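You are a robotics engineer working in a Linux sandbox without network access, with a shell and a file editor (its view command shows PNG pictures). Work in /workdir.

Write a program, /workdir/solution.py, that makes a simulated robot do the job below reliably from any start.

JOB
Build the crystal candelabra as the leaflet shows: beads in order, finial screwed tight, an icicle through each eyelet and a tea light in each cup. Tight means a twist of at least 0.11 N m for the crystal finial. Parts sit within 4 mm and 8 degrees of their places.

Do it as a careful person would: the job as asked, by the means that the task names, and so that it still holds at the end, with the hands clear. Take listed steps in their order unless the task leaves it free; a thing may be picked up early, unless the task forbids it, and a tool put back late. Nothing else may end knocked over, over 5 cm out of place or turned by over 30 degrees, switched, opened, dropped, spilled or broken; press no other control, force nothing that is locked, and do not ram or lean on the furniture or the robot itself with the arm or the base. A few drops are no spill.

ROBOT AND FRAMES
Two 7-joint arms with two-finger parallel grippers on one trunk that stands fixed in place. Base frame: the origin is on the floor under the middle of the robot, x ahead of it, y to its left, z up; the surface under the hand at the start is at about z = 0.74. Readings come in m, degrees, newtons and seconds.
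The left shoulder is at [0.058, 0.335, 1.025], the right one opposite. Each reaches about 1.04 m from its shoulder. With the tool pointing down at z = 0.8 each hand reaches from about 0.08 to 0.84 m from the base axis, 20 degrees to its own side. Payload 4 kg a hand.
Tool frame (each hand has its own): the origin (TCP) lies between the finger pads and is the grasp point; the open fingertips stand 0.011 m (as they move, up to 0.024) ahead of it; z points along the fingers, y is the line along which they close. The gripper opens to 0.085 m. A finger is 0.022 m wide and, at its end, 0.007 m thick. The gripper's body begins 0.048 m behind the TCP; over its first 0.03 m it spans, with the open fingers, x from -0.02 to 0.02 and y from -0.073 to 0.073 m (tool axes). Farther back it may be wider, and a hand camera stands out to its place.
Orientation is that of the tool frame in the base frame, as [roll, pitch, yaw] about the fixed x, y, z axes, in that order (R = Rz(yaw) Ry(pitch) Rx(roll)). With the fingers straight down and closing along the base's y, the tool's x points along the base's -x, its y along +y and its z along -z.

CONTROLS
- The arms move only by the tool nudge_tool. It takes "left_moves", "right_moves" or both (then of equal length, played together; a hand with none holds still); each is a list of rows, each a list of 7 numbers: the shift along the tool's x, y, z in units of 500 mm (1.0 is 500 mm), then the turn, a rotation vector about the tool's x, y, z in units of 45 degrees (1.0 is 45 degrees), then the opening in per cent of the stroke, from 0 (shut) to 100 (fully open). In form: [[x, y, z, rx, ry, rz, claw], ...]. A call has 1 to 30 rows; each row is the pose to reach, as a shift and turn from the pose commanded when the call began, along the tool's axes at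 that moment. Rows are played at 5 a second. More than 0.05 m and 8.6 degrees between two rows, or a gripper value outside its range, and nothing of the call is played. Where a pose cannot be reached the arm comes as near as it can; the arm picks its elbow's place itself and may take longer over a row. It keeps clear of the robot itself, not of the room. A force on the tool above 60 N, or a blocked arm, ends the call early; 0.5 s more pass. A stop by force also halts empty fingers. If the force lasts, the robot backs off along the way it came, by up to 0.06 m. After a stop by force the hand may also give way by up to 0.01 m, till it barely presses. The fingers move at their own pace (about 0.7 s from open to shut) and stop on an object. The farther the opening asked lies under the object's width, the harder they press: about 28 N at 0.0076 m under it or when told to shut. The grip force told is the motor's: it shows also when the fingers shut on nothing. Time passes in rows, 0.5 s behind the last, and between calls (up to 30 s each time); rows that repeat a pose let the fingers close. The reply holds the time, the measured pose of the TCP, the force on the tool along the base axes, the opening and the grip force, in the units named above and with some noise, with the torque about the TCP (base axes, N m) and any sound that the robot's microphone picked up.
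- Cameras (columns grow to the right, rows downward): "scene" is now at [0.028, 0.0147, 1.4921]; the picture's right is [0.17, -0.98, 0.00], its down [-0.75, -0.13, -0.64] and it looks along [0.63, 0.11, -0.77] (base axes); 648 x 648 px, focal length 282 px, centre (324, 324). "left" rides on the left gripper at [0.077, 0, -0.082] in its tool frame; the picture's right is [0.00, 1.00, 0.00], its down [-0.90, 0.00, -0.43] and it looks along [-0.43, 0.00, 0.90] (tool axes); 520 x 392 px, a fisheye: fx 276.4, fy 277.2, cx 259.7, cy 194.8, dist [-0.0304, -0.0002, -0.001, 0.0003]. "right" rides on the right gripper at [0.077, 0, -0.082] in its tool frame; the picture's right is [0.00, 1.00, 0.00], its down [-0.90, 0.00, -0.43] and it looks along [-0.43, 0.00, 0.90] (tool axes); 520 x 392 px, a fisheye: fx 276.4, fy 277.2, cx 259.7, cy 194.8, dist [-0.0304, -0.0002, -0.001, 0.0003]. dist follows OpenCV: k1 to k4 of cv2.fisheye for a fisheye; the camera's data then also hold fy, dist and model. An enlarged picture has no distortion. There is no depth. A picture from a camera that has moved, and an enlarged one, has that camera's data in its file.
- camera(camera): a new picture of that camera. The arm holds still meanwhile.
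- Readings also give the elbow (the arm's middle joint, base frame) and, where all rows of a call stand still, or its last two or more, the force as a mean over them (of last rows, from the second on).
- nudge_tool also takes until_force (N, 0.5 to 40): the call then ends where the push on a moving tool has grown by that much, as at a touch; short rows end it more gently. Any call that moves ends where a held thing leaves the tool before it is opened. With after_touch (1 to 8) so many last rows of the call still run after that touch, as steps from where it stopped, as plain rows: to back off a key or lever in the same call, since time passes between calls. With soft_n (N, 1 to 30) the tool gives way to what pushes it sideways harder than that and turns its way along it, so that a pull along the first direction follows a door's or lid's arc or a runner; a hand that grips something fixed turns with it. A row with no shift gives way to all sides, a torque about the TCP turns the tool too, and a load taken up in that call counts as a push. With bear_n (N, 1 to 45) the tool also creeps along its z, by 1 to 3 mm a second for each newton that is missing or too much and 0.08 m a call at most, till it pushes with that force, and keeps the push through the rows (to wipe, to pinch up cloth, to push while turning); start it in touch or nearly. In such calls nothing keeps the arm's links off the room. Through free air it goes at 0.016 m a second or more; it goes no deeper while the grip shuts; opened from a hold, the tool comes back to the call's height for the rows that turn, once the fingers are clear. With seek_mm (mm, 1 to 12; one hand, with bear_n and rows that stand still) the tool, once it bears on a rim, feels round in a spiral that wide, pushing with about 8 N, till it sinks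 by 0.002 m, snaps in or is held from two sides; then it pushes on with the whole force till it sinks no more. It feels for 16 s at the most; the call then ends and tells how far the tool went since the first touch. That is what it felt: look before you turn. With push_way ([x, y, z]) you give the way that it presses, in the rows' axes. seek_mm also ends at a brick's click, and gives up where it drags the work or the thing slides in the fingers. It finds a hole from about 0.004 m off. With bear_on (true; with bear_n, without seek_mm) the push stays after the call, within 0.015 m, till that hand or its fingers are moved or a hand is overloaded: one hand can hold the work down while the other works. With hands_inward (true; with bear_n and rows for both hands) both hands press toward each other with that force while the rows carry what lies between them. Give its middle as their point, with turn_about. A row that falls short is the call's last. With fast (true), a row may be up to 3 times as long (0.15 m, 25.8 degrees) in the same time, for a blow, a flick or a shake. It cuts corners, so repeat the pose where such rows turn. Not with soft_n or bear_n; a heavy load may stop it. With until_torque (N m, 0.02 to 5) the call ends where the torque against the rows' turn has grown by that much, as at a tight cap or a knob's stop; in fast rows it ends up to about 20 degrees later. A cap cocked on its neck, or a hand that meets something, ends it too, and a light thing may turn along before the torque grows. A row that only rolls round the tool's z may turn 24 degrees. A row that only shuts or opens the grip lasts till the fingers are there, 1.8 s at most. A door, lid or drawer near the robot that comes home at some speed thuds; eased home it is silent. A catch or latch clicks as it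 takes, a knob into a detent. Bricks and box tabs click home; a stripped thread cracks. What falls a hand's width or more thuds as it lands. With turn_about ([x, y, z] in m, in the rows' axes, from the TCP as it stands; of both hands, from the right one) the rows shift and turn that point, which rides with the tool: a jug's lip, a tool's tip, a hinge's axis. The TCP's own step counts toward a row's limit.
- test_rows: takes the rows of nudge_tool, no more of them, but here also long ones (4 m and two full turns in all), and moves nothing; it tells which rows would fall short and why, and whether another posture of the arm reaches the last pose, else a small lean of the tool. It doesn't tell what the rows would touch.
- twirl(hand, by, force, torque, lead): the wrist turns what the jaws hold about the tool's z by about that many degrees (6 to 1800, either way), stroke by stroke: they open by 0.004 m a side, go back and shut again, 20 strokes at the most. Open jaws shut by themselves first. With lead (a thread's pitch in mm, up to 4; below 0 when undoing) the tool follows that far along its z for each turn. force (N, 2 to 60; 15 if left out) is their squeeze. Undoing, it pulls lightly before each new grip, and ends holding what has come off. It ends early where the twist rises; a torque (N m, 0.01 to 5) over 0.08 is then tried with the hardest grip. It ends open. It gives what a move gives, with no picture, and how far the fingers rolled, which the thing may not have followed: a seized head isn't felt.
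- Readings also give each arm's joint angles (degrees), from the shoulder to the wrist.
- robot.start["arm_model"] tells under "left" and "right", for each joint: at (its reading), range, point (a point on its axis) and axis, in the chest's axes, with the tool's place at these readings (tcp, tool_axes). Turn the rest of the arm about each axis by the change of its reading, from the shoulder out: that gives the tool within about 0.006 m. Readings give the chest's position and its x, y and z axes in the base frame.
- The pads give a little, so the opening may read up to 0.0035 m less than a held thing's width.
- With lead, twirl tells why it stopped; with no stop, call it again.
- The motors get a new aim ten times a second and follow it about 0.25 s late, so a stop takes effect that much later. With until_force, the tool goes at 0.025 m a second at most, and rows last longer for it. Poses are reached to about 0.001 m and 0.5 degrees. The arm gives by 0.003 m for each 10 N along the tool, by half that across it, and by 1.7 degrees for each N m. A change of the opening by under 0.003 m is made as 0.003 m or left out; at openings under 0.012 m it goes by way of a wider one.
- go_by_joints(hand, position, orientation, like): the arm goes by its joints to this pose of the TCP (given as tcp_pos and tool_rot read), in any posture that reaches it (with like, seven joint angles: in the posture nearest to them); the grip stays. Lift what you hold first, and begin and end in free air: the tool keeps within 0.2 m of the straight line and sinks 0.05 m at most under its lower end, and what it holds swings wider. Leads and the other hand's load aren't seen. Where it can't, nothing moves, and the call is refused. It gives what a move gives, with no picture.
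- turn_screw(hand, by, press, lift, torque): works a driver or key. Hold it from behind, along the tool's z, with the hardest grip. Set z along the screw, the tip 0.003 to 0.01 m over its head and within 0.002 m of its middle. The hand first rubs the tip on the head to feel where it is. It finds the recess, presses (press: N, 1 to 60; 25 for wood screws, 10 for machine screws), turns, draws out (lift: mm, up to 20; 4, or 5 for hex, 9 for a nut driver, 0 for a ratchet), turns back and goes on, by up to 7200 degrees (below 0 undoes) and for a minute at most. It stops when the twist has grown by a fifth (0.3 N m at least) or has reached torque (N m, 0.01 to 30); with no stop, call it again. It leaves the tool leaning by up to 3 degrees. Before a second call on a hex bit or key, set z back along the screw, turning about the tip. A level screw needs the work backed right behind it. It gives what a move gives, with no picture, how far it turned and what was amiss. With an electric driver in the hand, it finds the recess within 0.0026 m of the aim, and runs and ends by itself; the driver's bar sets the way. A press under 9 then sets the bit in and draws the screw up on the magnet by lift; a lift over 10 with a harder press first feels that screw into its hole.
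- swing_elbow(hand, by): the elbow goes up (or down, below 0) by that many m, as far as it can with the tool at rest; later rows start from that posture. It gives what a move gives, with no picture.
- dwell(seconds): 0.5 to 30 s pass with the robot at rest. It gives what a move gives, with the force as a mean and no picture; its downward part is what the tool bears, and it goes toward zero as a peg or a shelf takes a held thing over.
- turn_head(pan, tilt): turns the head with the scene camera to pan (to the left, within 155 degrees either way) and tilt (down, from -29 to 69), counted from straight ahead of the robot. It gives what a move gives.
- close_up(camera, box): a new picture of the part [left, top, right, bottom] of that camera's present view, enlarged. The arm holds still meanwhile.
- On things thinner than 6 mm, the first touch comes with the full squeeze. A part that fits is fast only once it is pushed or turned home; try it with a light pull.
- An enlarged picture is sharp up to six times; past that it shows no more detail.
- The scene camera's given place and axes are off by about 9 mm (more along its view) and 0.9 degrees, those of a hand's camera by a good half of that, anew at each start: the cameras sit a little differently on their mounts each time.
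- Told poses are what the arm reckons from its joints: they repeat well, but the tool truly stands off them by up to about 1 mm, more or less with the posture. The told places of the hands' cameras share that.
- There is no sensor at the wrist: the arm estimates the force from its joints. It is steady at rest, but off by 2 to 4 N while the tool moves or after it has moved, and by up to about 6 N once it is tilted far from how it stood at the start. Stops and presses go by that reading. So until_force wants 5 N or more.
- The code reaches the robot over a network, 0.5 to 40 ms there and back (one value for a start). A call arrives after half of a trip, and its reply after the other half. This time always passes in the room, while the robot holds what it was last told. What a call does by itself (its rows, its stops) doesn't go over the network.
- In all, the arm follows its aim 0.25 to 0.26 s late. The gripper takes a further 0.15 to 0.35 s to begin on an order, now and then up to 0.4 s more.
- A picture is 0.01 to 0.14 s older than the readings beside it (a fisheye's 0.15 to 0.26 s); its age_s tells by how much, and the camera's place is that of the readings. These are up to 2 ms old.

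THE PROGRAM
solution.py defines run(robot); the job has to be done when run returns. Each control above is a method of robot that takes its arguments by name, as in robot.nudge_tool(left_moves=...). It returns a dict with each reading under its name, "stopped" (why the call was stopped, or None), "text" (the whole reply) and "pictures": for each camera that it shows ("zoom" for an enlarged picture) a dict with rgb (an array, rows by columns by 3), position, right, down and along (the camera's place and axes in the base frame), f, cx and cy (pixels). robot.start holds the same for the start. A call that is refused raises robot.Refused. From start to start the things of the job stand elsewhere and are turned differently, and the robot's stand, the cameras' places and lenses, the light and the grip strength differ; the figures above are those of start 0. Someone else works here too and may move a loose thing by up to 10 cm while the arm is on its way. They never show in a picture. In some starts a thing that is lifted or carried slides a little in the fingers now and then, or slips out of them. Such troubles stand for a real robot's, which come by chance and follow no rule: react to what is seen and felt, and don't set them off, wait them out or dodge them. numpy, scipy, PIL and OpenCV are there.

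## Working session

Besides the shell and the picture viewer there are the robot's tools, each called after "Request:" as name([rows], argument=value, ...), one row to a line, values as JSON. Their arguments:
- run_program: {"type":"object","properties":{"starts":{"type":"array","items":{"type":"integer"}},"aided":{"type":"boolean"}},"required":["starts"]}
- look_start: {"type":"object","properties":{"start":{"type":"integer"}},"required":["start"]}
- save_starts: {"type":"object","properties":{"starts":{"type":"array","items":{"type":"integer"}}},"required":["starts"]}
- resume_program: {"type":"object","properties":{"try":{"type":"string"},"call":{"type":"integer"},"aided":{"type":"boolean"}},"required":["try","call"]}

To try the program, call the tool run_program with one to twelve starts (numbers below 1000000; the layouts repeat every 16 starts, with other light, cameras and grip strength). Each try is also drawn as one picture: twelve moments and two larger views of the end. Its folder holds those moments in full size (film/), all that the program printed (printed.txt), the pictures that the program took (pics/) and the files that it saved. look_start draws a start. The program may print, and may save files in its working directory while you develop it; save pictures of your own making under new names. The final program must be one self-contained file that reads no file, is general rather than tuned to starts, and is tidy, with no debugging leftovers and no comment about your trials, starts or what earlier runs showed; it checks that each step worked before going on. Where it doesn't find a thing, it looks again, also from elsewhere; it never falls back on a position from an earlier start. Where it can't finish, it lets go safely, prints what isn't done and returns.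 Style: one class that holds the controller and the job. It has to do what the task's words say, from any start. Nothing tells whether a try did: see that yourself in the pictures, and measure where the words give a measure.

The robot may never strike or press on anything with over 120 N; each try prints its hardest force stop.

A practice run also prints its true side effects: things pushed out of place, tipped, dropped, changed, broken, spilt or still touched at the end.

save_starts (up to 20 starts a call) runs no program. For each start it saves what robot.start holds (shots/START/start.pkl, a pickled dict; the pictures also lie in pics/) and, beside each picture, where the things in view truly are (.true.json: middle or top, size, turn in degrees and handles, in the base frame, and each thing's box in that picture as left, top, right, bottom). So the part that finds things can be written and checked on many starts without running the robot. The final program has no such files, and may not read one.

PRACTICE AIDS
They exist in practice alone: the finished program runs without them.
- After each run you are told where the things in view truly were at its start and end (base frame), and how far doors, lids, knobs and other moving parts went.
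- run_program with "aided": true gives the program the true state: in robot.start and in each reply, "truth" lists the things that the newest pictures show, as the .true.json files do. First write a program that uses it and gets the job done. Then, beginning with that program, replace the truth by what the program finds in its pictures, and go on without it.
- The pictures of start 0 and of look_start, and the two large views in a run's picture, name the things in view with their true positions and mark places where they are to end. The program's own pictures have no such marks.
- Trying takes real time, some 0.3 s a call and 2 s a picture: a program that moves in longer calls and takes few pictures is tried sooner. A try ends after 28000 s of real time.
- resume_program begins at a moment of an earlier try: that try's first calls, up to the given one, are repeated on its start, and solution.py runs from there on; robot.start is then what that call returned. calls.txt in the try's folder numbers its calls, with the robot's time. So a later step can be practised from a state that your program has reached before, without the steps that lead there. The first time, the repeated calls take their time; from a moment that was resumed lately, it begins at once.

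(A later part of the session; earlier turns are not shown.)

View /workdir/m.jpg

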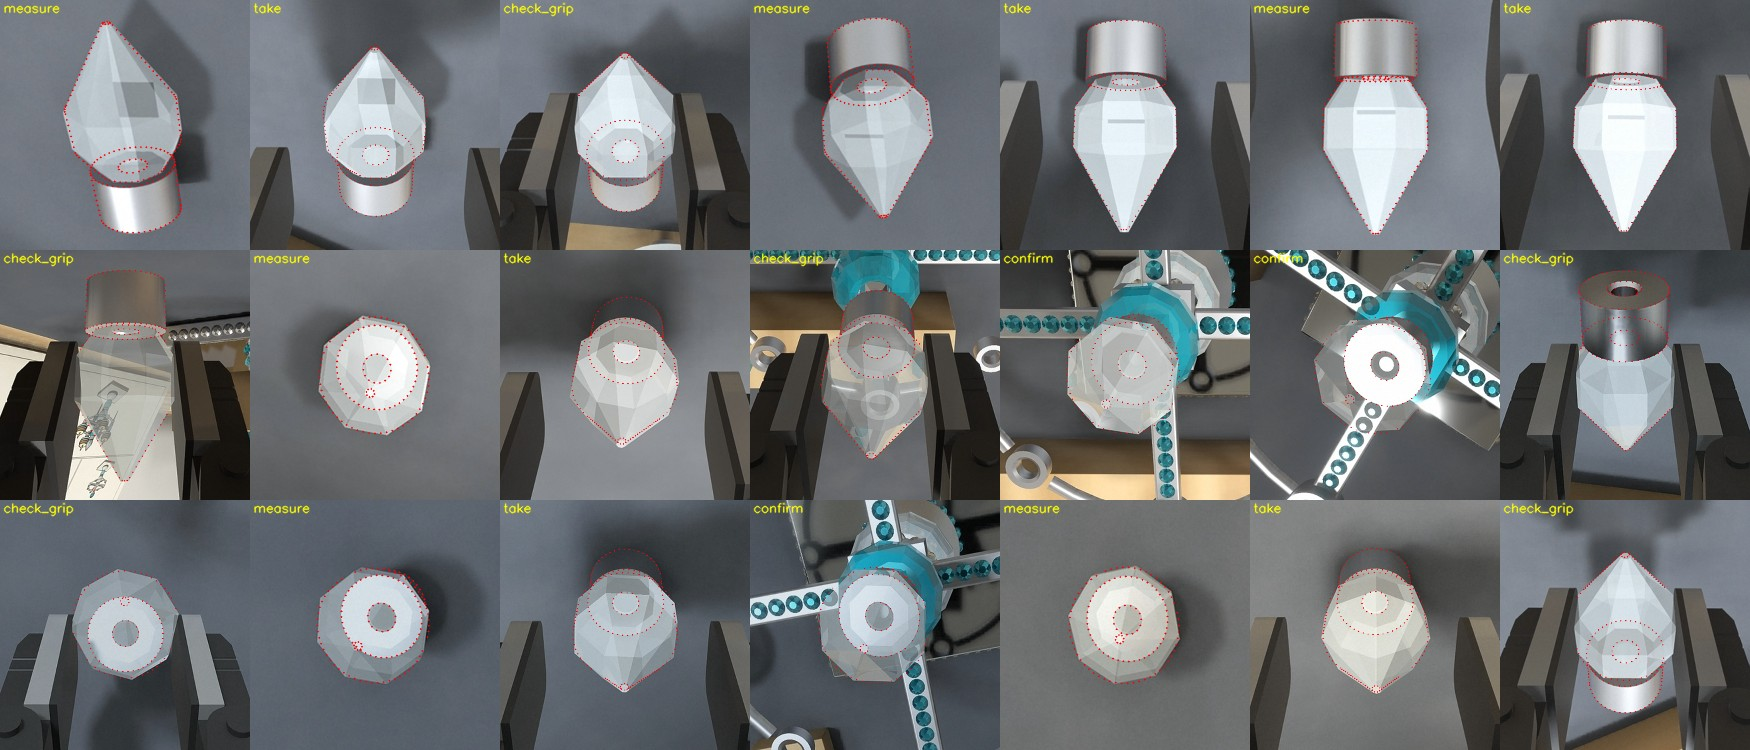

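```bash
cd /workdir && wc -l src/*.py && cat src/f_job.py
```

```text
  106 src/a_geometry.py
  182 src/b_shapes.py
  236 src/c_vision.py
  248 src/c_wsearch.py
  179 src/d_arm.py
  383 src/e_control.py
  420 src/f_job.py
 1754 total

    # ---- planning

    def effort(self, hand, tools, kind, floor):
        """The strain of tool poses, more where they failed before, infinite under a floor or the other hand's berth."""
        lowest = (tools[..., 2, :3] @ box_corners(padded_hand(girth(kind))[:2]).T).min(-1) + tools[..., 2, 3]
        aside = SIDE[hand] * (tools[..., 1, 3] - self.berth(OTHER[hand])[1])
        wrist = aside - SIDE[hand] * 0.4 * tools[..., 1, 2]
        again = sum(np.linalg.norm((tools - T) * [1, 1, 1, 15], axis=(-2, -1)) < 0.7 for T in self.tried)
        return strain(hand, tools, (lowest > floor + MM) & (aside > 0.23) & (wrist > 0.18)) + again

    def clear(self, path, width, cloud):
        return all(self.room(T, padded_hand(width), cloud, 2 * MM) > MM for T in path)

    def passes(self, hand, T, rise, width, opening, cloud):
        """Whether the open hand gets to a grip and away again."""
        lifted, back = way_out(T, rise)
        return (self.clear([T], width, cloud) and self.clear([T, back], width + opening, cloud)
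                and self.clear(glide(T, lifted, 0.012) + glide(lifted, back, 0.015), width + opening, cloud)
                and ease(hand, np.array([lifted, back])).min() > 0)

    def plan(self, item, goals, entry=0.0, hands=SIDE, things=None, gape=GAPE):
        """The cheapest hand, grip and tool poses that take a part to one of the goals, or None."""
        kind, width, rise = item.kind, girth(item.kind), rise_of(item)
        others = without(self.things() if things is None else things, item)
        options = [grip for grip in grips(kind)
                   if kind != "finial" or not entry or grip.pitch == 0 and abs(grip.T[0, 3]) < MM]
        ends = [item.T, upturned(item)] if kind in EITHER_END else [item.T]
        starts = np.concatenate([spins(kind, T, 15 if gape == GAPE else 4) for T in ends])
        frames, drops = np.array([grip.T for grip in options])[:, None], [max(0, entry - grip.free) for grip in options]
        picks, places = starts @ frames, goals @ frames
        places[..., 2, 3] += np.array(drops)[:, None]
        own = np.array([grip.cost + (drop / 0.035) ** 2 for grip, drop in zip(options, drops)])
        movable = cloud_of([other for other in others if other.kind in BANDS and not among(other, self.parts())])
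        floor = floor_under(cloud_of([item])[1:], self.mat).min()
        best = SimpleNamespace(cost=np.inf)
        for hand in hands:
            cloud = self.obstacles(hand, others)
            turning = np.linalg.norm(picks[..., :3, :3] - self.tool(hand)[:3, :3], axis=(-2, -1))
            pick_costs = self.effort(hand, picks, kind, floor) + turning * (0.6 if len(hands) == 1 else 0.05)
            place_costs = self.effort(hand, places, kind, MAT_TOP) + 0.3 * (hand in self.parked)
            bounds, tried = own + pick_costs.min(1) + place_costs.min(1), Counter()

            def crowding(T):
                return 1.5 * (1 - gap_to(T, padded_hand(width + gape), movable, 7 * MM) / (7 * MM))

            def at_pick(T):
                if not self.passes(hand, T, rise, width, gape, cloud):
                    return np.inf
                part = shape(kind).cloud
                box, carried = np.array([[part.min(0), part.max(0)]]), way_out(T, rise)[1] @ inverse(T) @ item.T
                return crowding(T) if gap_to(carried, box, cloud, 3 * MM) > 2 * MM else np.inf

            def at_place(T):
                above = shifted(T, UP * max(0.02, entry - drops[i] + 0.012))
                fits = (self.passes(hand, T, 0.02, width, RELEASE, cloud) and ease(hand, above) > 0
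                        and self.clear(glide(T, above, 0.015), width, cloud))
                return crowding(T) if fits else np.inf

            for i in np.argsort(bounds):
                if bounds[i] >= best.cost - 0.1:
                    break
                tried[options[i].pitch, options[i].lift] += 1
                if tried[options[i].pitch, options[i].lift] > 2:
                    continue
                pick, cost = cheapest(picks[i], own[i] + pick_costs[i], at_pick, best.cost - place_costs[i].min())
                if pick is not None:
                    twist = np.abs(posture(hand, places[i]).joints[6] - posture(hand, pick).joints[6]) / 400
                    place, cost = cheapest(places[i], cost + place_costs[i] + twist, at_place, best.cost)
                    if place is not None:
                        best = SimpleNamespace(cost=cost, hand=hand, grip=options[i], gape=gape, pick=pick, place=place,
                                               drop=drops[i])
        return best if best.cost < np.inf else None

    def final_plan(self, item, others):
        """A plan that takes a part to its place, among others and what will be built by then."""
        parts = dict(self.built)
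        for step in self.steps_left():
            seat = parts[step.host].T @ step.T
            if step.kind == item.kind:
                return self.plan(item, spins(item.kind, seat), step.entry, things=[*parts.values(), *others])
            parts[step.number] = thing(step.kind, seat)
        return None

    def free_spots(self, item):
        """Roomy places on the mat that the hand on a part's side can reach, the best first."""
        grid = apply(self.mat, list(product(np.arange(-0.135, 0.136, 0.015), np.arange(-0.345, 0.346, 0.015), [0])))
        hand = "left" if apply(inverse(self.mat), middle(item))[1] > 0.05 else "right"
        reach = np.array([[pose(spot + UP * 0.1, tool_turn(azimuth)) for azimuth in (0, 180)] for spot in grid])
        gap = cKDTree(cloud_of(without(self.things(), item))[:, :2]).query(grid[:, :2])[0] - shape(item.kind).radius
        worth = np.minimum(gap, 0.05) - 0.03 * np.linalg.norm(grid - middle(item), axis=1)
        usable = (gap > 0.008) & (self.effort(hand, reach, item.kind, MAT_TOP).min(1) < 1.5)
        while usable.any():
            spot = grid[usable][np.argmax(worth[usable])]
            usable &= np.linalg.norm(grid - spot, axis=1) > 0.05
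            yield spot

    def standing(self, item):
        """Goals that stand a part up on the mat where it can be taken to its place."""
        others = without(self.scenery + self.loose, item)
        plans = ((spot, self.final_plan(thing(item.kind, pose(spot)), others)) for spot in self.free_spots(item))
        spots = (spot for spot, plan in plans if plan is not None and plan.cost < AWKWARD)
        return np.array([T for spot in islice(spots, 4) for T in spins(item.kind, pose(spot))])

    def lying(self, item, upright):
        """Goals that lay a part down on the mat as it lies now, turned so that it can be taken to upright goals."""
        others, goals = without(self.things(), item), []
        for spot, yaw in product(islice(self.free_spots(item), 4), range(0, 360, 45)):
            laid = thing(item.kind, shifted(template(item.kind, round(tilt_of(item)), yaw)[0], spot))
            plan = self.plan(laid, upright, things=others)
            if plan is not None and plan.cost < AWKWARD:
                goals += list(spins(item.kind, laid.T)[::12])
            if len(goals) > 6:
                break
        return np.array(goals)

    # ---- handling

    def measure(self, item, views):
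        """Where a loose part is seen to be, close to where it was."""
        others = around_of(item, self.things())
        upright = item.kind == "icicle" and tilt_of(item) < 10
        seen = fit(item, views, others, 3 * MM, stiffness=UPRIGHT if upright else leeway(5 * MM, 10))
        if item.kind in ROUND:
            seen = find_axis(seen, views, others, 9)
        if seen.score < 0.36:
            raise Trouble(f"the {item.kind} is not where it was")
        return stood_up(seen) if tilt_of(seen) < 7 and item.kind != "crown" else seen

    def take(self, item, goals, entry, plan):
        """Picks a part up for one of the goals; gives the final plan, or None if a close look spoils it."""
        hand, kind, rise = plan.hand, item.kind, rise_of(item)
        self.park(OTHER[hand])
        self.opening[hand] = girth(kind) + plan.gape
        views = self.look_twice(hand, way_out(plan.pick, rise)[1], middle(item), shape(kind).radius,
                                around_of(item, self.things()))
        seen = self.measure(item, views)
        item.T = settled(seen, self.mat).T
        plan = self.plan(item, goals, entry, [hand], gape=plan.gape)
        if plan is None:
            return None
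        self.tried += [plan.pick, plan.place]
        lifted, back = way_out(plan.pick, rise)
        self.travel(hand, back)
        self.move(hand, shifted(plan.pick, UP * 0.02) if rise > 0.02 else lifted, until_force=9)
        again = fit(seen, [self.look(hand, middle(item), shape(kind).radius + 0.012)], around_of(item, self.things()),
                    stiffness=leeway([3 * MM, 3 * MM, 0.1 * MM], [0.1, 0.1, 3]))
        slip = (middle(again) - middle(seen)) * [1, 1, 0]
        if again.score < 0.3 or np.linalg.norm(slip) > 4 * MM:
            raise Trouble(f"the {kind} is not where it was")
        self.move(hand, shifted(plan.pick, slip), 0.004, until_force=9)
        self.set_opening(hand, girth(kind) - SQUEEZE)
        if not -3.5 * MM < self.width(hand) - girth(kind) < 3.5 * MM:
            raise Trouble(f"the {kind} is not between the fingers")
        if (plan.pick @ inverse(plan.grip.T))[:3, 2] @ again.T[:3, 2] < 0:
            again.T = upturned(again)
        self.loose = without(self.loose, item)
        self.held = SimpleNamespace(kind=kind, hand=hand, grip=centred(kind, inverse(self.tool(hand)) @ again.T),
                                    source=self.tool(hand), rise=rise)
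        lifted, back = way_out(self.tool(hand), rise)
        self.carry([*glide(self.tool(hand), lifted, 0.01), *glide(lifted, back, 0.02)])
        return plan

    def carry(self, poses, **options):
        """Moves the held part; tells whether it met something on the way."""
        hand = self.held.hand
        stopped = self.play(hand, poses, **options)
        if self.width(hand) < girth(self.held.kind) - 4 * MM:
            raise Trouble(f"the {self.held.kind} slipped out")
        return stopped

    def check_grip(self):
        """Measures how the held part sits in the fingers."""
        hand, T = self.held.hand, self.tool(self.held.hand)
        item, = self.in_hand(T)
        views = [self.look(hand, middle(item), shape(item.kind).radius + 0.012)]
        seen = fit(item, views, stiffness=leeway(MM, [1, 4, 1], T[:3, :3]))
        slid = fit(item, views, (), 4 * MM, stiffness=leeway([4 * MM, MM, 5 * MM], [1, 15, 1], T[:3, :3]))
        if slid.score > seen.score + 0.08:
            seen = slid
        if seen.score < 0.4:
            raise Trouble(f"the {item.kind} is not seen in the fingers")
        self.held.grip = inverse(T) @ seen.T

    def aim(self, seat):
        """The tool pose that puts the held part at a seat with the least turn."""
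        hand, kind = self.held.hand, self.held.kind
        part = self.tool(hand) @ self.held.grip
        R = squared(seat, part)[:3, :3] if kind == "crown" else swing(part[:3, 2], seat[:3, 2]) @ part[:3, :3]
        goal = pose(seat[:3, 3], R) @ inverse(self.held.grip)
        if self.room(goal, hand_boxes(girth(kind)), self.obstacles(hand), MM) < -2.5 * MM:
            raise Trouble(f"the {kind} has slid too far in the fingers")
        return goal

    def lower(self, goal, start):
        """Lowers the held part from a height over its goal, slowly at both ends; gives the height that is left."""
        hand = self.held.hand
        heights = [start]
        while heights[-1] > -MM:
            heights.append(heights[-1] - (1.5 if heights[-1] > start - 0.012 or heights[-1] < 0.008 else 4.5) * MM)
        for part in (heights[:2] + heights[1:2], heights[2:]):
            if self.carry([shifted(goal, UP * max(height, -MM)) for height in part], until_force=6):
                break
        return self.tool(hand)[2, 3] - goal[2, 3]

    def let_go(self):
        """Opens the fingers a little and draws the hand back; gives the part that it held."""
        hand = self.held.hand
        item, = self.in_hand(self.tool(hand))
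        self.set_opening(hand, girth(item.kind) + RELEASE)
        self.held = None
        self.withdraw(hand)
        return item

    def withdraw(self, hand):
        lifted, back = way_out(self.tool(hand), 0.02)
        self.play(hand, [*glide(self.tool(hand), lifted, 0.007), *glide(lifted, back, 0.02)])

    def set_down(self, plan):
        """Puts the held part on the mat."""
        hand = self.held.hand
        self.travel(hand, way_out(plan.place, 0.02)[1])
        self.move(hand, shifted(plan.place, UP * 0.02), until_force=9)
        self.check_grip()
        goal = self.aim(plan.place @ inverse(plan.grip.T))
        if self.lower(goal, 0.012) > 5 * MM:
            raise Trouble(f"the spot for the {self.held.kind} is not free")
        self.loose.append(settled(self.let_go(), self.mat))
        del self.tried[-2:]

    def move_to(self, item, goals):
        """Moves a part to one of some goals on the mat, if need be with the fingers barely open."""
        for gape in (GAPE, NARROW) if len(goals) else ():
            plan = self.plan(item, goals, gape=gape)
            if plan := plan and self.take(item, goals, 0.0, plan):
                self.set_down(plan)
                return True
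        return False

    def shift(self, item):
        """Moves a part to a free spot, upright if that can be done; tells whether it could be moved at all."""
        upright = self.standing(item) if item.kind != "icicle" else []
        return len(upright) and (self.move_to(item, upright)
                                 or tilt_of(item) > 40 and self.move_to(item, self.lying(item, upright)))

    def make_way(self, item):
        """Moves a part that cannot be taken as it is needed, or else what lies next to it."""
        beside = sorted(around_of(item, self.loose), key=lambda other: np.linalg.norm(middle(other) - middle(item)))
        if not any(self.shift(other) for other in [item, *beside]):
            raise Trouble(f"the {item.kind} cannot be reached")

    def fetch(self, step):
        """Picks up a part for a step."""
        goals = spins(step.kind, self.built[step.host].T @ step.T)
        for attempt in range(6):
            parts = [item for item in self.loose if item.kind == step.kind]
            if not parts:
                raise Trouble(f"no {step.kind} was found")
            plans = [(item, self.plan(item, goals, step.entry)) for item in parts]
            plans = sorted((pair for pair in plans if pair[1]), key=lambda pair: pair[1].cost)
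            if not plans:
                self.make_way(parts[0])
            elif attempt or plans[0][1].cost < AWKWARD or not self.shift(plans[0][0]):
                if plan := self.take(plans[0][0], goals, step.entry, plans[0][1]):
                    return plan
        raise Trouble(f"no {step.kind} could be picked up")

    def find_seat(self, step, T):
        """Looks from near T at the place where the held part goes in."""
        host = self.built[step.host]
        mouth, radius = apply(host.T @ step.T, UP * step.entry), 0.022 if step.kind == "light" else 0.009
        others = without(self.parts(), host)
        views = self.look_twice(self.held.hand, T, mouth, radius, others)
        for view in views:
            view.held = self.in_hand(view.hands[list(SIDE).index(self.held.hand)][0])
        seen = fit(host, views, others, 3 * MM, stiffness=leeway(4 * MM, 0.01), near=(mouth, radius + 0.02))
        if seen.score < 0.35:
            raise Trouble(f"the place of the {step.kind} is not where it was")
        self.follow(step.host, seen.T)
        return seen.T @ step.T

    def insert(self, step, plan):
        """Brings the held part to its seat and lets go of it."""
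        hand, start = plan.hand, step.entry - plan.drop + 5 * MM
        above = shifted(plan.place, UP * (start + 7 * MM))
        for aside in (0, 0, 1.5 * MM, -1.5 * MM):
            seat = shifted(self.find_seat(step, above), UP * plan.drop + unit(np.cross(above[:3, 1], UP)) * aside)
            self.travel(hand, shifted(self.aim(seat), UP * start))
            self.check_grip()
            goal = self.aim(seat)
            self.offered[step.number] = (hand, way_out(goal, 0.02)[1])
            if self.lower(goal, start) < 2.5 * MM + THREAD * (step.number == FINIAL):
                self.let_go()
                return
            above = shifted(goal, UP * (start + 7 * MM))
            self.carry(glide(self.tool(hand), above, 0.01))
        raise Trouble(f"the {step.kind} does not go in")

    def confirm(self, step):
        """Looks whether a step's part sits in its place, and counts it to the candelabra only if it does."""
        hand, T = self.offered[step.number]
        self.park(OTHER[hand])
        due = self.built[step.number] = thing(step.kind, self.built[step.host].T @ step.T)
        if step.number == FINIAL and not self.tight:
            due.T = shifted(due.T, UP * max(0.0, THREAD - LEAD * self.screwed / 360))
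        others = without(self.parts(), due)
        try:
            views = self.look_twice(hand, T, middle(due), shape(step.kind).width, others)
        finally:
            del self.built[step.number]
        seen = fit(due, views, others, 3 * MM, stiffness=leeway(3 * MM, 5))
        off = (middle(seen) - middle(due)) / [3.5 * MM, 3.5 * MM, 6 * MM]
        if seen.score > 0.38 and np.linalg.norm(off) < 1 and tilt_of(seen) < 7:
            self.built[step.number] = stood_up(seen) if step.kind in ("crown", "cup") else due
        return step.number in self.built

    def stroke(self, hand, T, degrees):
        """Grips the finial at T, turns it while bearing on it, and lets go; gives the twist that it put up."""
        self.move(hand, T)
        self.set_opening(hand, girth("finial") - 1.5 * SQUEEZE)
        if abs(self.width(hand) - girth("finial")) > 4 * MM:
            raise Trouble("the finial is not between the fingers")
        self.roll(hand, degrees, PRESS)
        loaded = self.state[hand + "_torque"][2]
        self.set_opening(hand, girth("finial") + RELEASE)
        self.screwed += degrees
        return loaded - self.state[hand + "_torque"][2]

    def screw_tight(self):
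        """Runs the finial down in long strokes and goes on in short ones until its twist is enough."""
        hand, step = self.offered[FINIAL][0], STEPS[FINIAL - 1]
        self.park(OTHER[hand])
        top = apply(self.built[BASE].T @ step.T, UP * (THREAD + BANDS["finial"][3] * MM + fingertip(girth("finial"))))
        options = np.array([pose(top, tool_turn(azimuth)) for azimuth in range(0, 360, 5)])
        first = options[np.argmin(np.abs(posture(hand, options).joints[6]))] @ pose(R=about_z(-67.5))

        def at(rolled):
            return first @ pose((0, 0, min(THREAD, LEAD * self.screwed / 360)), about_z(rolled))

        self.opening[hand] = girth("finial") + GAPE
        self.travel(hand, shifted(at(0), UP * 0.06))
        self.move(hand, at(0), 0.01, until_force=9)
        rolled, last = 0, self.screwed + 9 * 360
        while not self.tight and self.screwed < last:
            degrees = 135 if self.screwed + 135 <= 360 * THREAD / LEAD - 45 else 15
            self.tight = self.stroke(hand, at(rolled), degrees) > TWIST
            back = (rolled + degrees) * (rolled + degrees >= 135)
            self.roll(hand, -back, -PRESS)
            rolled += degrees - back
        self.withdraw(hand)
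        self.offered[FINIAL] = (hand, self.tool(hand))
        views = self.look_twice(hand, self.tool(hand), middle(self.built[CROWN]), shape("crown").width, [])
        self.find_candelabra([self.built[BASE].T @ pose(R=about_z(yaw)) for yaw in range(0, -45, -7)], views)
        if not (self.tight and self.confirm(step)):
            self.tight = False
            raise Trouble("the finial does not come tight")

    def clear_round_base(self):
        """Moves away the parts that could not be taken from under the crown."""
        for item in list(self.loose):
            near = np.linalg.norm(middle(item) - self.built[BASE].T[:3, 3]) < 0.17
            if near and item.kind != "crown" and self.final_plan(item, self.scenery) is None:
                self.shift(item)

    def build(self, step):
        """Does a step, unless its part turns out to be in place from an earlier attempt."""
        if step.number in self.offered and self.missing()[step.kind] and self.confirm(step):
            return
        if step.number == CROWN:
            self.clear_round_base()
        self.insert(step, self.fetch(step))
        if step.number == FINIAL:
            self.screwed = 0
        if not self.confirm(step):
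            raise Trouble(f"the {step.kind} is not in its place")
        self.tried = []

    def free_hands(self):
        """Puts back what is still held, and draws the open hands away from whatever they were at."""
        held = self.held
        if held is not None and self.width(held.hand) > girth(held.kind) - 4 * MM:
            lifted, back = way_out(held.source, held.rise)
            if not self.is_at(held.hand, held.source, held.rise, 5):
                self.travel(held.hand, back)
            self.play(held.hand, glide(self.tool(held.hand), lifted, 0.01) + glide(lifted, held.source, 0.003), until_force=6)
            self.loose.append(self.let_go())
        self.held = None
        for hand in SIDE.keys() - self.parked:
            if self.tool(hand)[2, 3] < 1.0:
                self.set_opening(hand, max(self.opening[hand], self.width(hand) + RELEASE))
                self.withdraw(hand)

    def recover(self):
        """Frees the hands and looks at everything anew, also from elsewhere while parts are missing."""
        self.free_hands()
        for _ in ELSEWHERE:
            self.survey()
            if not self.missing() - Counter(step.kind for step in self.steps_left() if step.number in self.offered):
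                break

    def run(self):
        sure, troubles = False, Counter()
        while (self.steps_left() or not self.tight) and troubles[len(self.built)] < 12:
            try:
                if not sure:
                    self.recover()
                sure = True
                if FINIAL in self.built and not self.tight:
                    self.screw_tight()
                else:
                    self.build(self.steps_left()[0])
            except (Trouble, self.robot.Refused) as trouble:
                print("Looking again:", trouble)
                sure = False
                troubles[len(self.built)] += 1
        for action in (self.free_hands, lambda: self.park("left"), lambda: self.park("right")):
            with suppress(Trouble, self.robot.Refused):
                action()
        undone = [step.kind for step in self.steps_left()] + ["tightening the finial"] * (not self.tight)
        print("Not done: " + ", ".join(undone) if undone else "The candelabra is built.")
```

```bash
cd /workdir && cat src/e_control.py
```

```text
# --------------------------------------------------------------------------- job

# Along the mat: the wall and the places where the hands wait.  An elbow nears the wall by ELBOW_PACE a row at most.
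WALL, BERTHS, ELBOW_PACE = -0.54, {"left": 0.44, "right": -0.34}, 0.029
# Survey stations: the camera's place on the mat (away from the robot, toward the hand's
# own side), the way it faces (degrees toward that side) and the tool's lean.
STATIONS = [(-0.10, 0.20, 50, 12), (-0.03, -0.04, 90, 0), (-0.03, 0.13, 90, 0), (-0.03, 0.28, 90, 5),
            (0.11, 0.28, 180, -8), (0.11, 0.08, 200, -12), (-0.03, 0.22, 270, 10)]
ELSEWHERE = [(0, 0, 0, 0), (-0.06, 0.05, 25, 0), (0.05, 0.03, -25, 0)]


def leaflet_steps():
    """The leaflet's order: each part's place on an earlier part, and the height over it at which they first meet."""
    stem = [("foot", 13), ("bead", 39), ("spacer", 67), ("ball", 77), ("spacer", 115), ("crown", 125), ("bead", 143),
            ("finial", 171)]
    rows = ([(kind, BASE, (0, 0, z), 183 - z) for kind, z in stem]
            + [("icicle", CROWN, (*at, -40), 48) for at in EYELETS]
            + [("cup", CROWN, (*at, 2), 13) for at in SOCKETS])
    rows += [("light", number, (0, 0, 25), 10) for number, row in enumerate(rows, 1) if row[0] == "cup"]
    return [SimpleNamespace(number=number, kind=kind, host=host, T=pose(np.array(at) * MM), entry=entry * MM)
            for number, (kind, host, at, entry) in enumerate(rows, 1)]


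BASE, CROWN, FINIAL = 0, 6, 8
STEPS = leaflet_steps()
RACKS = {"icicle rack": 1, "cup rack": 1}
# The finial's thread: its length and pitch, the twist (N m) at which it is taken as tight,
# and how far the hand pushes down on it so that the base does not turn along.
THREAD, LEAD, TWIST, PRESS = 6 * MM, MM, 0.2, 3 * MM
AWKWARD = 7


class Candelabra:
    """The controller of the two arms and the job that it does with them."""

    def __init__(self, robot):
        self.robot = robot
        self.state = dict(robot.start)
        self.lens = dict(robot.start["pictures"])
        self.opening = {hand: STROKE for hand in SIDE}
        self.mount = {}
        self.parked = set()
        self.held = None
        self.mat = None
        self.scenery, self.built, self.loose = [], {}, []
        self.surveys = 0
        self.offered = {}
        self.tried = []
        self.screwed, self.tight = 0, False

    # ---- controls

    def call(self, name, **arguments):
        reply = getattr(self.robot, name)(**arguments)
        self.state.update(reply)
        return reply

    def tool(self, hand):
        R = Rotation.from_euler("xyz", self.state[hand + "_tool_rot"], degrees=True).as_matrix()
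        return pose(self.state[hand + "_tcp_pos"], R)

    def width(self, hand):
        return round(float(np.clip(self.state[hand + "_grip_width"], 0, STROKE)), 3)

    def play(self, hand, poses, **options):
        """Runs the hand through poses; tells why it stopped early, if it did."""
        while poses:
            origin, rows = inverse(self.tool(hand)), []
            for T in poses[:28]:
                row = origin @ T
                rows.append([*(row[:3, 3] / 0.5).tolist(), *(np.degrees(turn_vector(row[:3, :3])) / 45).tolist(),
                             100 * self.opening[hand] / STROKE])
            stopped = self.call("nudge_tool", **{hand + "_moves": rows}, **options)["stopped"]
            if stopped:
                return stopped
            poses = poses[28:]
            if poses and not self.is_at(hand, T, 8 * MM, 1.4):
                return "fell short"
        return None

    def is_at(self, hand, T, distance, degrees):
        off = inverse(T) @ self.tool(hand)
        return np.linalg.norm(off[:3, 3]) < distance and np.degrees(np.linalg.norm(turn_vector(off[:3, :3]))) < degrees

    def move(self, hand, goal, row=0.02, **options):
        """A straight move that has to arrive."""
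        stopped = self.play(hand, glide(self.tool(hand), goal, row) + [goal] * 2, **options)
        if stopped or not self.is_at(hand, goal, 4 * MM, 2):
            raise Trouble(f"the {hand} hand did not arrive ({stopped})")

    def roll(self, hand, degrees, push):
        """Pushes the hand on along its fingers and then rolls it about them."""
        turns = [0, *np.linspace(0, degrees, max(3, abs(degrees) // 15) + 1), degrees]
        rows = [[0, 0, push / 0.5, 0, 0, float(part) / 45, 100 * self.opening[hand] / STROKE] for part in turns]
        if stopped := self.call("nudge_tool", **{hand + "_moves": rows})["stopped"]:
            raise Trouble(f"the {hand} hand did not turn ({stopped})")

    def set_opening(self, hand, width):
        self.opening[hand] = float(np.clip(width, 0, STROKE))
        self.play(hand, [self.tool(hand)] * 3)

    # ---- room to move

    def parts(self):
        return list(self.built.values())

    def things(self):
        return self.scenery + self.parts() + self.loose

    def wall_gap(self, points):
        return apply(inverse(self.mat), points)[..., 1] - WALL

    def berth(self, hand):
        return np.array([shoulder(hand)[0] + 0.42, apply(self.mat, [0, BERTHS[hand], 0])[1], 1.05])

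    def obstacles(self, hand, things=None):
        """Points on the things and round the berth of the other hand."""
        other = self.berth(OTHER[hand])
        return np.vstack([cloud_of(self.things() if things is None else things),
                          box_surface(other - [0.11, 0.11, 0.03], other + [0.11, 0.11, 0.4], 0.025)], dtype=np.float32)

    def body(self, hand):
        """The hand with what it holds, as boxes in the tool frame."""
        boxes = hand_boxes(max(self.width(hand), round(self.opening[hand], 3)))
        if self.held is None or self.held.hand != hand:
            return boxes
        cloud = apply(self.held.grip, shape(self.held.kind).cloud)
        return np.concatenate([boxes, [[cloud.min(0), cloud.max(0)]]])

    def room(self, T, boxes, cloud, enough=0.04):
        """The least gap between boxes on the tool and the things, the table or the wall."""
        corners = apply(T, box_corners(boxes))
        floor = (corners[:, 2] - floor_under(corners, self.mat)).min()
        return min(floor, self.wall_gap(corners).min() - 0.01, gap_to(T, boxes, cloud, enough))

    def wrist_follows(self, hand, path):
        """Whether the last joint stays in its range along a path from where the hand is."""
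        joint = np.unwrap(posture(hand, np.array([self.tool(hand), *path])).joints[6], period=360)
        joint += 360 * round((self.state[hand + "_joint angles"][6] - joint[0]) / 360)
        return abs(joint[-1]) < 168 and np.abs(joint).max() < max(172, abs(joint[0]) + 12)

    def raised(self, hand, T, height):
        """A pose above T, drawn to or from the shoulder as far as the arm needs."""
        above = shifted(T, UP * max(0.0, height - T[2, 3]))
        inward = unit((shoulder(hand) - T[:3, 3]) * [1, 1, 0])
        options = np.array([shifted(above, inward * d) for d in either_way(0.2, 0.01)])
        return options[np.argmax(np.minimum(ease(hand, options), min(1.0, ease(hand, T))))]

    def route(self, hand, goal, margin=0.02):
        """The lowest clear path to a pose that the arm can follow."""
        start, boxes, cloud = self.tool(hand), self.body(hand), self.obstacles(hand)
        ends = [(T[:3, 3], self.room(T, boxes, cloud)) for T in (start, goal)]
        limit = min(0.0, ease(hand, start), ease(hand, goal)) - 3
        shortest = wrap(tilt_and_yaw(goal[:3, :3])[1] - tilt_and_yaw(start[:3, :3])[1])
        best, backs = (-0.7 * margin, None), [(0, 0), (0.07, 0.07), (0, 0.07), (0.07, 0)]
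        for back, height, level in product(backs, [0, *np.arange(0.84, 1.13, 0.04)], (False, True)):
            if 0 < height < min(start[2, 3], goal[2, 3]):
                continue
            outer = [T @ pose(-UP * by) for T, by in zip((start, goal), back)]
            tops = [pose(T[:3, 3], tool_turn(tilt_and_yaw(T[:3, :3])[1])) if level else T for T in outer]
            corners = [start, outer[0], *(self.raised(hand, T, height) for T in tops), outer[1], goal]
            for wind in (shortest, shortest - 360 * np.sign(shortest)):
                legs = [(a, b, wind if i == 2 else None) for i, (a, b) in enumerate(zip(corners, corners[1:]))
                        if i == 2 or not np.allclose(a, b)]
                fine = [T for a, b, w in legs for T in glide(a, b, 0.012, w)]
                if ease(hand, np.array(fine)).min() < limit or not self.wrist_follows(hand, fine):
                    continue
                spare = 0.0
                for T in fine:
                    needed = min(margin, *(gap - MM + 0.1 * np.linalg.norm(T[:3, 3] - p) for p, gap in ends))
                    spare = min(spare, self.room(T, boxes, cloud, margin) - needed)
                    if spare <= best[0]:
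                        break
                else:
                    best = (spare, [T for a, b, w in legs for T in [*glide(a, b, 0.035, w), b]])
                    if spare > -2 * MM:
                        return best[1]
        if best[1] is None:
            raise Trouble(f"no clear way for the {hand} hand")
        return best[1]

    def travel(self, hand, goal):
        """Takes the hand to a pose round everything that is known, and lets it settle."""
        try:
            path = self.route(hand, goal)
        except Trouble:
            self.park(hand)
            path = self.route(hand, goal)
        self.parked.discard(hand)
        self.go_along(hand, path)

    def go_along(self, hand, path):
        """Runs a path in pieces between which the elbow is kept off the wall."""
        path = path + path[-1:] * 2
        while path:
            self.mind_elbow(hand)
            count = int(np.clip((self.wall_gap(self.state[hand + "_elbow"]) - 0.04) / ELBOW_PACE, 3, 24))
            count += 3 * (len(path) <= count + 3)
            part, path = path[:count], path[count:]
            stopped = self.play(hand, part)
            if stopped or not self.is_at(hand, part[-1], 8 * MM, 3):
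                raise Trouble(f"the {hand} hand did not arrive ({stopped})")

    def mind_elbow(self, hand):
        """In free air, brings a strayed elbow back up and away from the wall."""
        T, elbow = self.tool(hand), np.array(self.state[hand + "_elbow"])
        wanted = posture(hand, T)
        strayed = (np.linalg.norm(elbow - wanted.elbow) > 0.08
                   or self.wall_gap(elbow) < min(0.11, self.wall_gap(wanted.elbow) - 0.025))
        if (strayed and wanted.ahead > 0.02 and abs(wanted.joints[6] - self.state[hand + "_joint angles"][6]) < 60
                and abs(wanted.joints[6]) < 170 and self.room(T, self.body(hand), self.obstacles(hand)) > 0.035):
            with suppress(self.robot.Refused):
                self.call("go_by_joints", hand=hand, position=self.state[hand + "_tcp_pos"],
                          orientation=self.state[hand + "_tool_rot"], like=[float(joint) for joint in wanted.joints])
        if self.wall_gap(self.state[hand + "_elbow"]) < min(0.1, self.wall_gap(wanted.elbow) - 0.07):
            self.call("swing_elbow", hand=hand, by=0.2)

    def park(self, hand):
        """Takes a hand out of the other's way."""
        if hand not in self.parked:
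            options = np.array([pose(self.berth(hand), tool_turn(azimuth)) for azimuth in range(0, 360, 15)])
            joint = np.clip(self.state[hand + "_joint angles"][6], -110, 110)
            goal = options[np.argmin(np.abs(posture(hand, options).joints[6] - joint))]
            self.go_along(hand, self.route(hand, goal))
            self.parked.add(hand)

    # ---- cameras

    def view_of(self, camera, picture):
        return SimpleNamespace(rgb=picture["rgb"], f=picture["f"], centre=np.array([picture["cx"], picture["cy"]]) - 0.5,
                               T=told_pose(picture) @ self.mount.get(camera, np.eye(4)), blurred={}, held=[],
                               hands=[(self.tool(hand), self.width(hand)) for hand in SIDE])

    def zoom(self, camera, box):
        reply = self.call("close_up", camera=camera, box=[int(round(side)) for side in box])
        return self.view_of(camera, reply["pictures"]["zoom"])

    def eye(self, hand, T):
        return T @ CAMERA @ self.mount.get(hand, np.eye(4))

    def look(self, hand, point, radius):
        """An enlarged picture of the space within radius of a point."""
        local = apply(inverse(self.eye(hand, self.tool(hand))), point)
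        centre = fisheye_pixels(self.lens[hand], local)
        half = np.clip(self.lens[hand]["f"] * radius / np.linalg.norm(local), 44, 180)
        centre = np.clip(centre, half, np.array(self.lens[hand]["rgb"].shape[1::-1]) - half)
        return self.zoom(hand, [*(centre - half), *(centre + half)])

    def in_hand(self, T):
        return [] if self.held is None else [thing(self.held.kind, T @ self.held.grip)]

    def look_twice(self, hand, T, point, radius, hiders):
        """Pictures of a level ring round a point from the two best places near T."""
        probes = np.array([point + radius * about_z(yaw)[:, 0] for yaw in range(0, 360, 30)])
        boxes, cloud, places = self.body(hand), self.obstacles(hand), []
        needed = min(0.012, self.room(T, boxes, cloud) - 2 * MM)
        for shift in product(either_way(0.054, 0.018), either_way(0.054, 0.018), (0, 0.025)):
            V = shifted(T, shift)
            eye = self.eye(hand, V)
            pixels = fisheye_pixels(self.lens[hand], apply(inverse(eye), probes))
            seen = ((pixels > 25) & (pixels < np.array(self.lens[hand]["rgb"].shape[1::-1]) - 25)).all(1)
            seen &= ~behind_hands(probes, eye[:3, 3], [(V, self.width(hand))], 3 * MM)
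            seen &= ~behind_things(probes, eye[:3, 3], hiders + self.in_hand(V))
            if ease(hand, V) > -1:
                places.append((seen.mean() - 2 * np.linalg.norm(shift), V, eye[:3, 3] - point))
        chosen = []
        for _ in range(2):
            places.sort(key=lambda place: -place[0] - sum(min(angle(place[2], way), 16) / 25 for *_, way in chosen))
            chosen += islice((place for place in places if self.room(place[1], boxes, cloud) > needed), 1)
        views = []
        for _, V, _ in chosen[::-1]:
            self.travel(hand, V)
            views.append(self.look(hand, point, radius + 0.022))
        return views

    # ---- survey

    def find_mat(self):
        for pan, tilt in [(None, None), (0, 55), (20, 55), (-20, 55), (0, 40)]:
            if pan is not None:
                self.call("turn_head", pan=pan, tilt=tilt)
            self.mat = mat_in(self.view_of("scene", self.call("camera", camera="scene")["pictures"]["scene"]))
            if self.mat is not None:
                return
        raise Trouble("the mat was not found")

    def station(self, hand, away, aside, azimuth, lean):
        """A tool pose that holds the camera high over a place of the mat, or as near as is easy."""
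        side, cloud = SIDE[hand], self.obstacles(hand)
        for change, inward in product(either_way(30, 15), either_way(0.24, 0.02)):
            R = tool_turn(heading(self.mat) + side * azimuth + change, lean)
            T = pose(apply(self.mat, [away - inward, side * aside, 0.39]) - R @ CAMERA[:3, 3], R)
            if (ease(hand, T) > 2 and abs(posture(hand, T).joints[6]) < 145
                    and self.room(T, self.body(hand), cloud) > 0.03):
                return T
        return None

    def scan(self, hand):
        """Pictures of the table from the hand's stations; the first scan also calibrates its camera."""
        self.park(OTHER[hand])
        self.opening[hand] = STROKE
        views, wide, spots = [], [], np.zeros((0, 3))
        for place in np.add(STATIONS, ELSEWHERE[self.surveys % len(ELSEWHERE)]):
            T = self.station(hand, *place)
            if T is None:
                continue
            self.travel(hand, T)
            if hand not in self.mount:
                wide.append(self.call("camera", camera=hand)["pictures"][hand])
            eye = self.eye(hand, T)
            for column, row in product((140, 260, 380), (65, 185)):
                ray = eye[:3, :3] @ fisheye_rays(self.lens[hand], np.array([[column, row]]))[0]
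                spot = apply(inverse(self.mat), eye[:3, 3] + ray * (MAT_TOP - eye[2, 3]) / ray[2])
                if -0.24 < spot[0] < 0.42 and -0.68 < spot[1] < 0.68:
                    views.append(self.zoom(hand, [column - 65, row - 65, column + 65, row + 65]))
        if wide:
            mount, spots = mounting_error(wide)
            if len(spots) < 100:
                raise Trouble(f"the {hand} camera could not be calibrated")
            self.mount[hand] = mount
            for view in views:
                view.T = view.T @ mount
        return views, spots

    def survey(self):
        """Finds everything on the table anew."""
        if self.mat is None:
            self.find_mat()
        views, spots = zip(*(self.scan(hand) for hand in sorted(SIDE, key=self.parked.__contains__)))
        self.surveys += 1
        self.make_out(sum(views, []), np.vstack(spots))

    def make_out(self, views, spots):
        self.mat = fit(thing("mat", self.mat), views, (), 12 * MM, 1.5 * MM,
                       leeway([0.02, 0.02, 1e-5], [0.001, 0.001, 5])).T
        leaflet = [item for item in self.scenery if item.kind == "leaflet"] or leaflet_in(spots, self.mat, views)
        layers = edge_layers(views, self.mat)
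        racks = {item.kind: item for item in search(views, layers, self.mat, RACKS, leaflet, self.scenery)}
        self.scenery = leaflet + list(racks.values())
        bases = [stood_up(guess).T for guess in guesses(layers, self.mat, "base", 0)[:4]]
        known = self.built.setdefault(BASE, thing("base", self.mat))
        self.find_candelabra([known.T, *bases], views)
        if len(racks) < len(RACKS):
            raise Trouble("not found: " + ", ".join(RACKS.keys() - racks))
        wanted = Counter(step.kind for step in self.steps_left())
        earlier, self.loose = self.loose, icicles_in(racks["icicle rack"], views)
        wanted["icicle"] = max(0, wanted["icicle"] - len(self.loose))
        self.loose += search(views, layers, self.mat, wanted, self.things(), earlier)

    def find_candelabra(self, bases, views):
        """Fits the base from the best of some poses, and then the crown, which has a little play on the rod."""
        self.refit(BASE, [pose([*T[:2, 3], MAT_TOP], T[:3, :3]) for T in bases], views)
        if CROWN in self.built:
            self.refit(CROWN, [self.built[CROWN].T @ pose(R=about_z(yaw)) for yaw in (0, -5, 5)], views)

    def refit(self, number, poses, views):
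        part, fits = self.built[number], []
        before = part.T
        for T in poses:
            self.follow(number, squared(T, before))
            fits.append(fit(part, best_views(views, part, 5), without(self.parts(), part), 3 * MM, 0.6 * MM, UPRIGHT))
        best = max(fits, key=lambda found: found.score)
        self.follow(number, best.T if best.score > 0.35 else before)
        if best.score <= 0.35:
            raise Trouble(f"the {part.kind} was not found")

    def follow(self, number, T):
        """Notes that a built part, with all that it carries, is at T."""
        change, carried = T @ inverse(self.built[number].T), {number}
        for step in STEPS:
            if step.host in carried:
                carried.add(step.number)
        for other in carried & self.built.keys():
            self.built[other].T = change @ self.built[other].T

    def steps_left(self):
        return [step for step in STEPS if step.number not in self.built]

    def missing(self):
        """How many of each kind are still needed and were not found."""
        return Counter(step.kind for step in self.steps_left()) - Counter(item.kind for item in self.loose)
```

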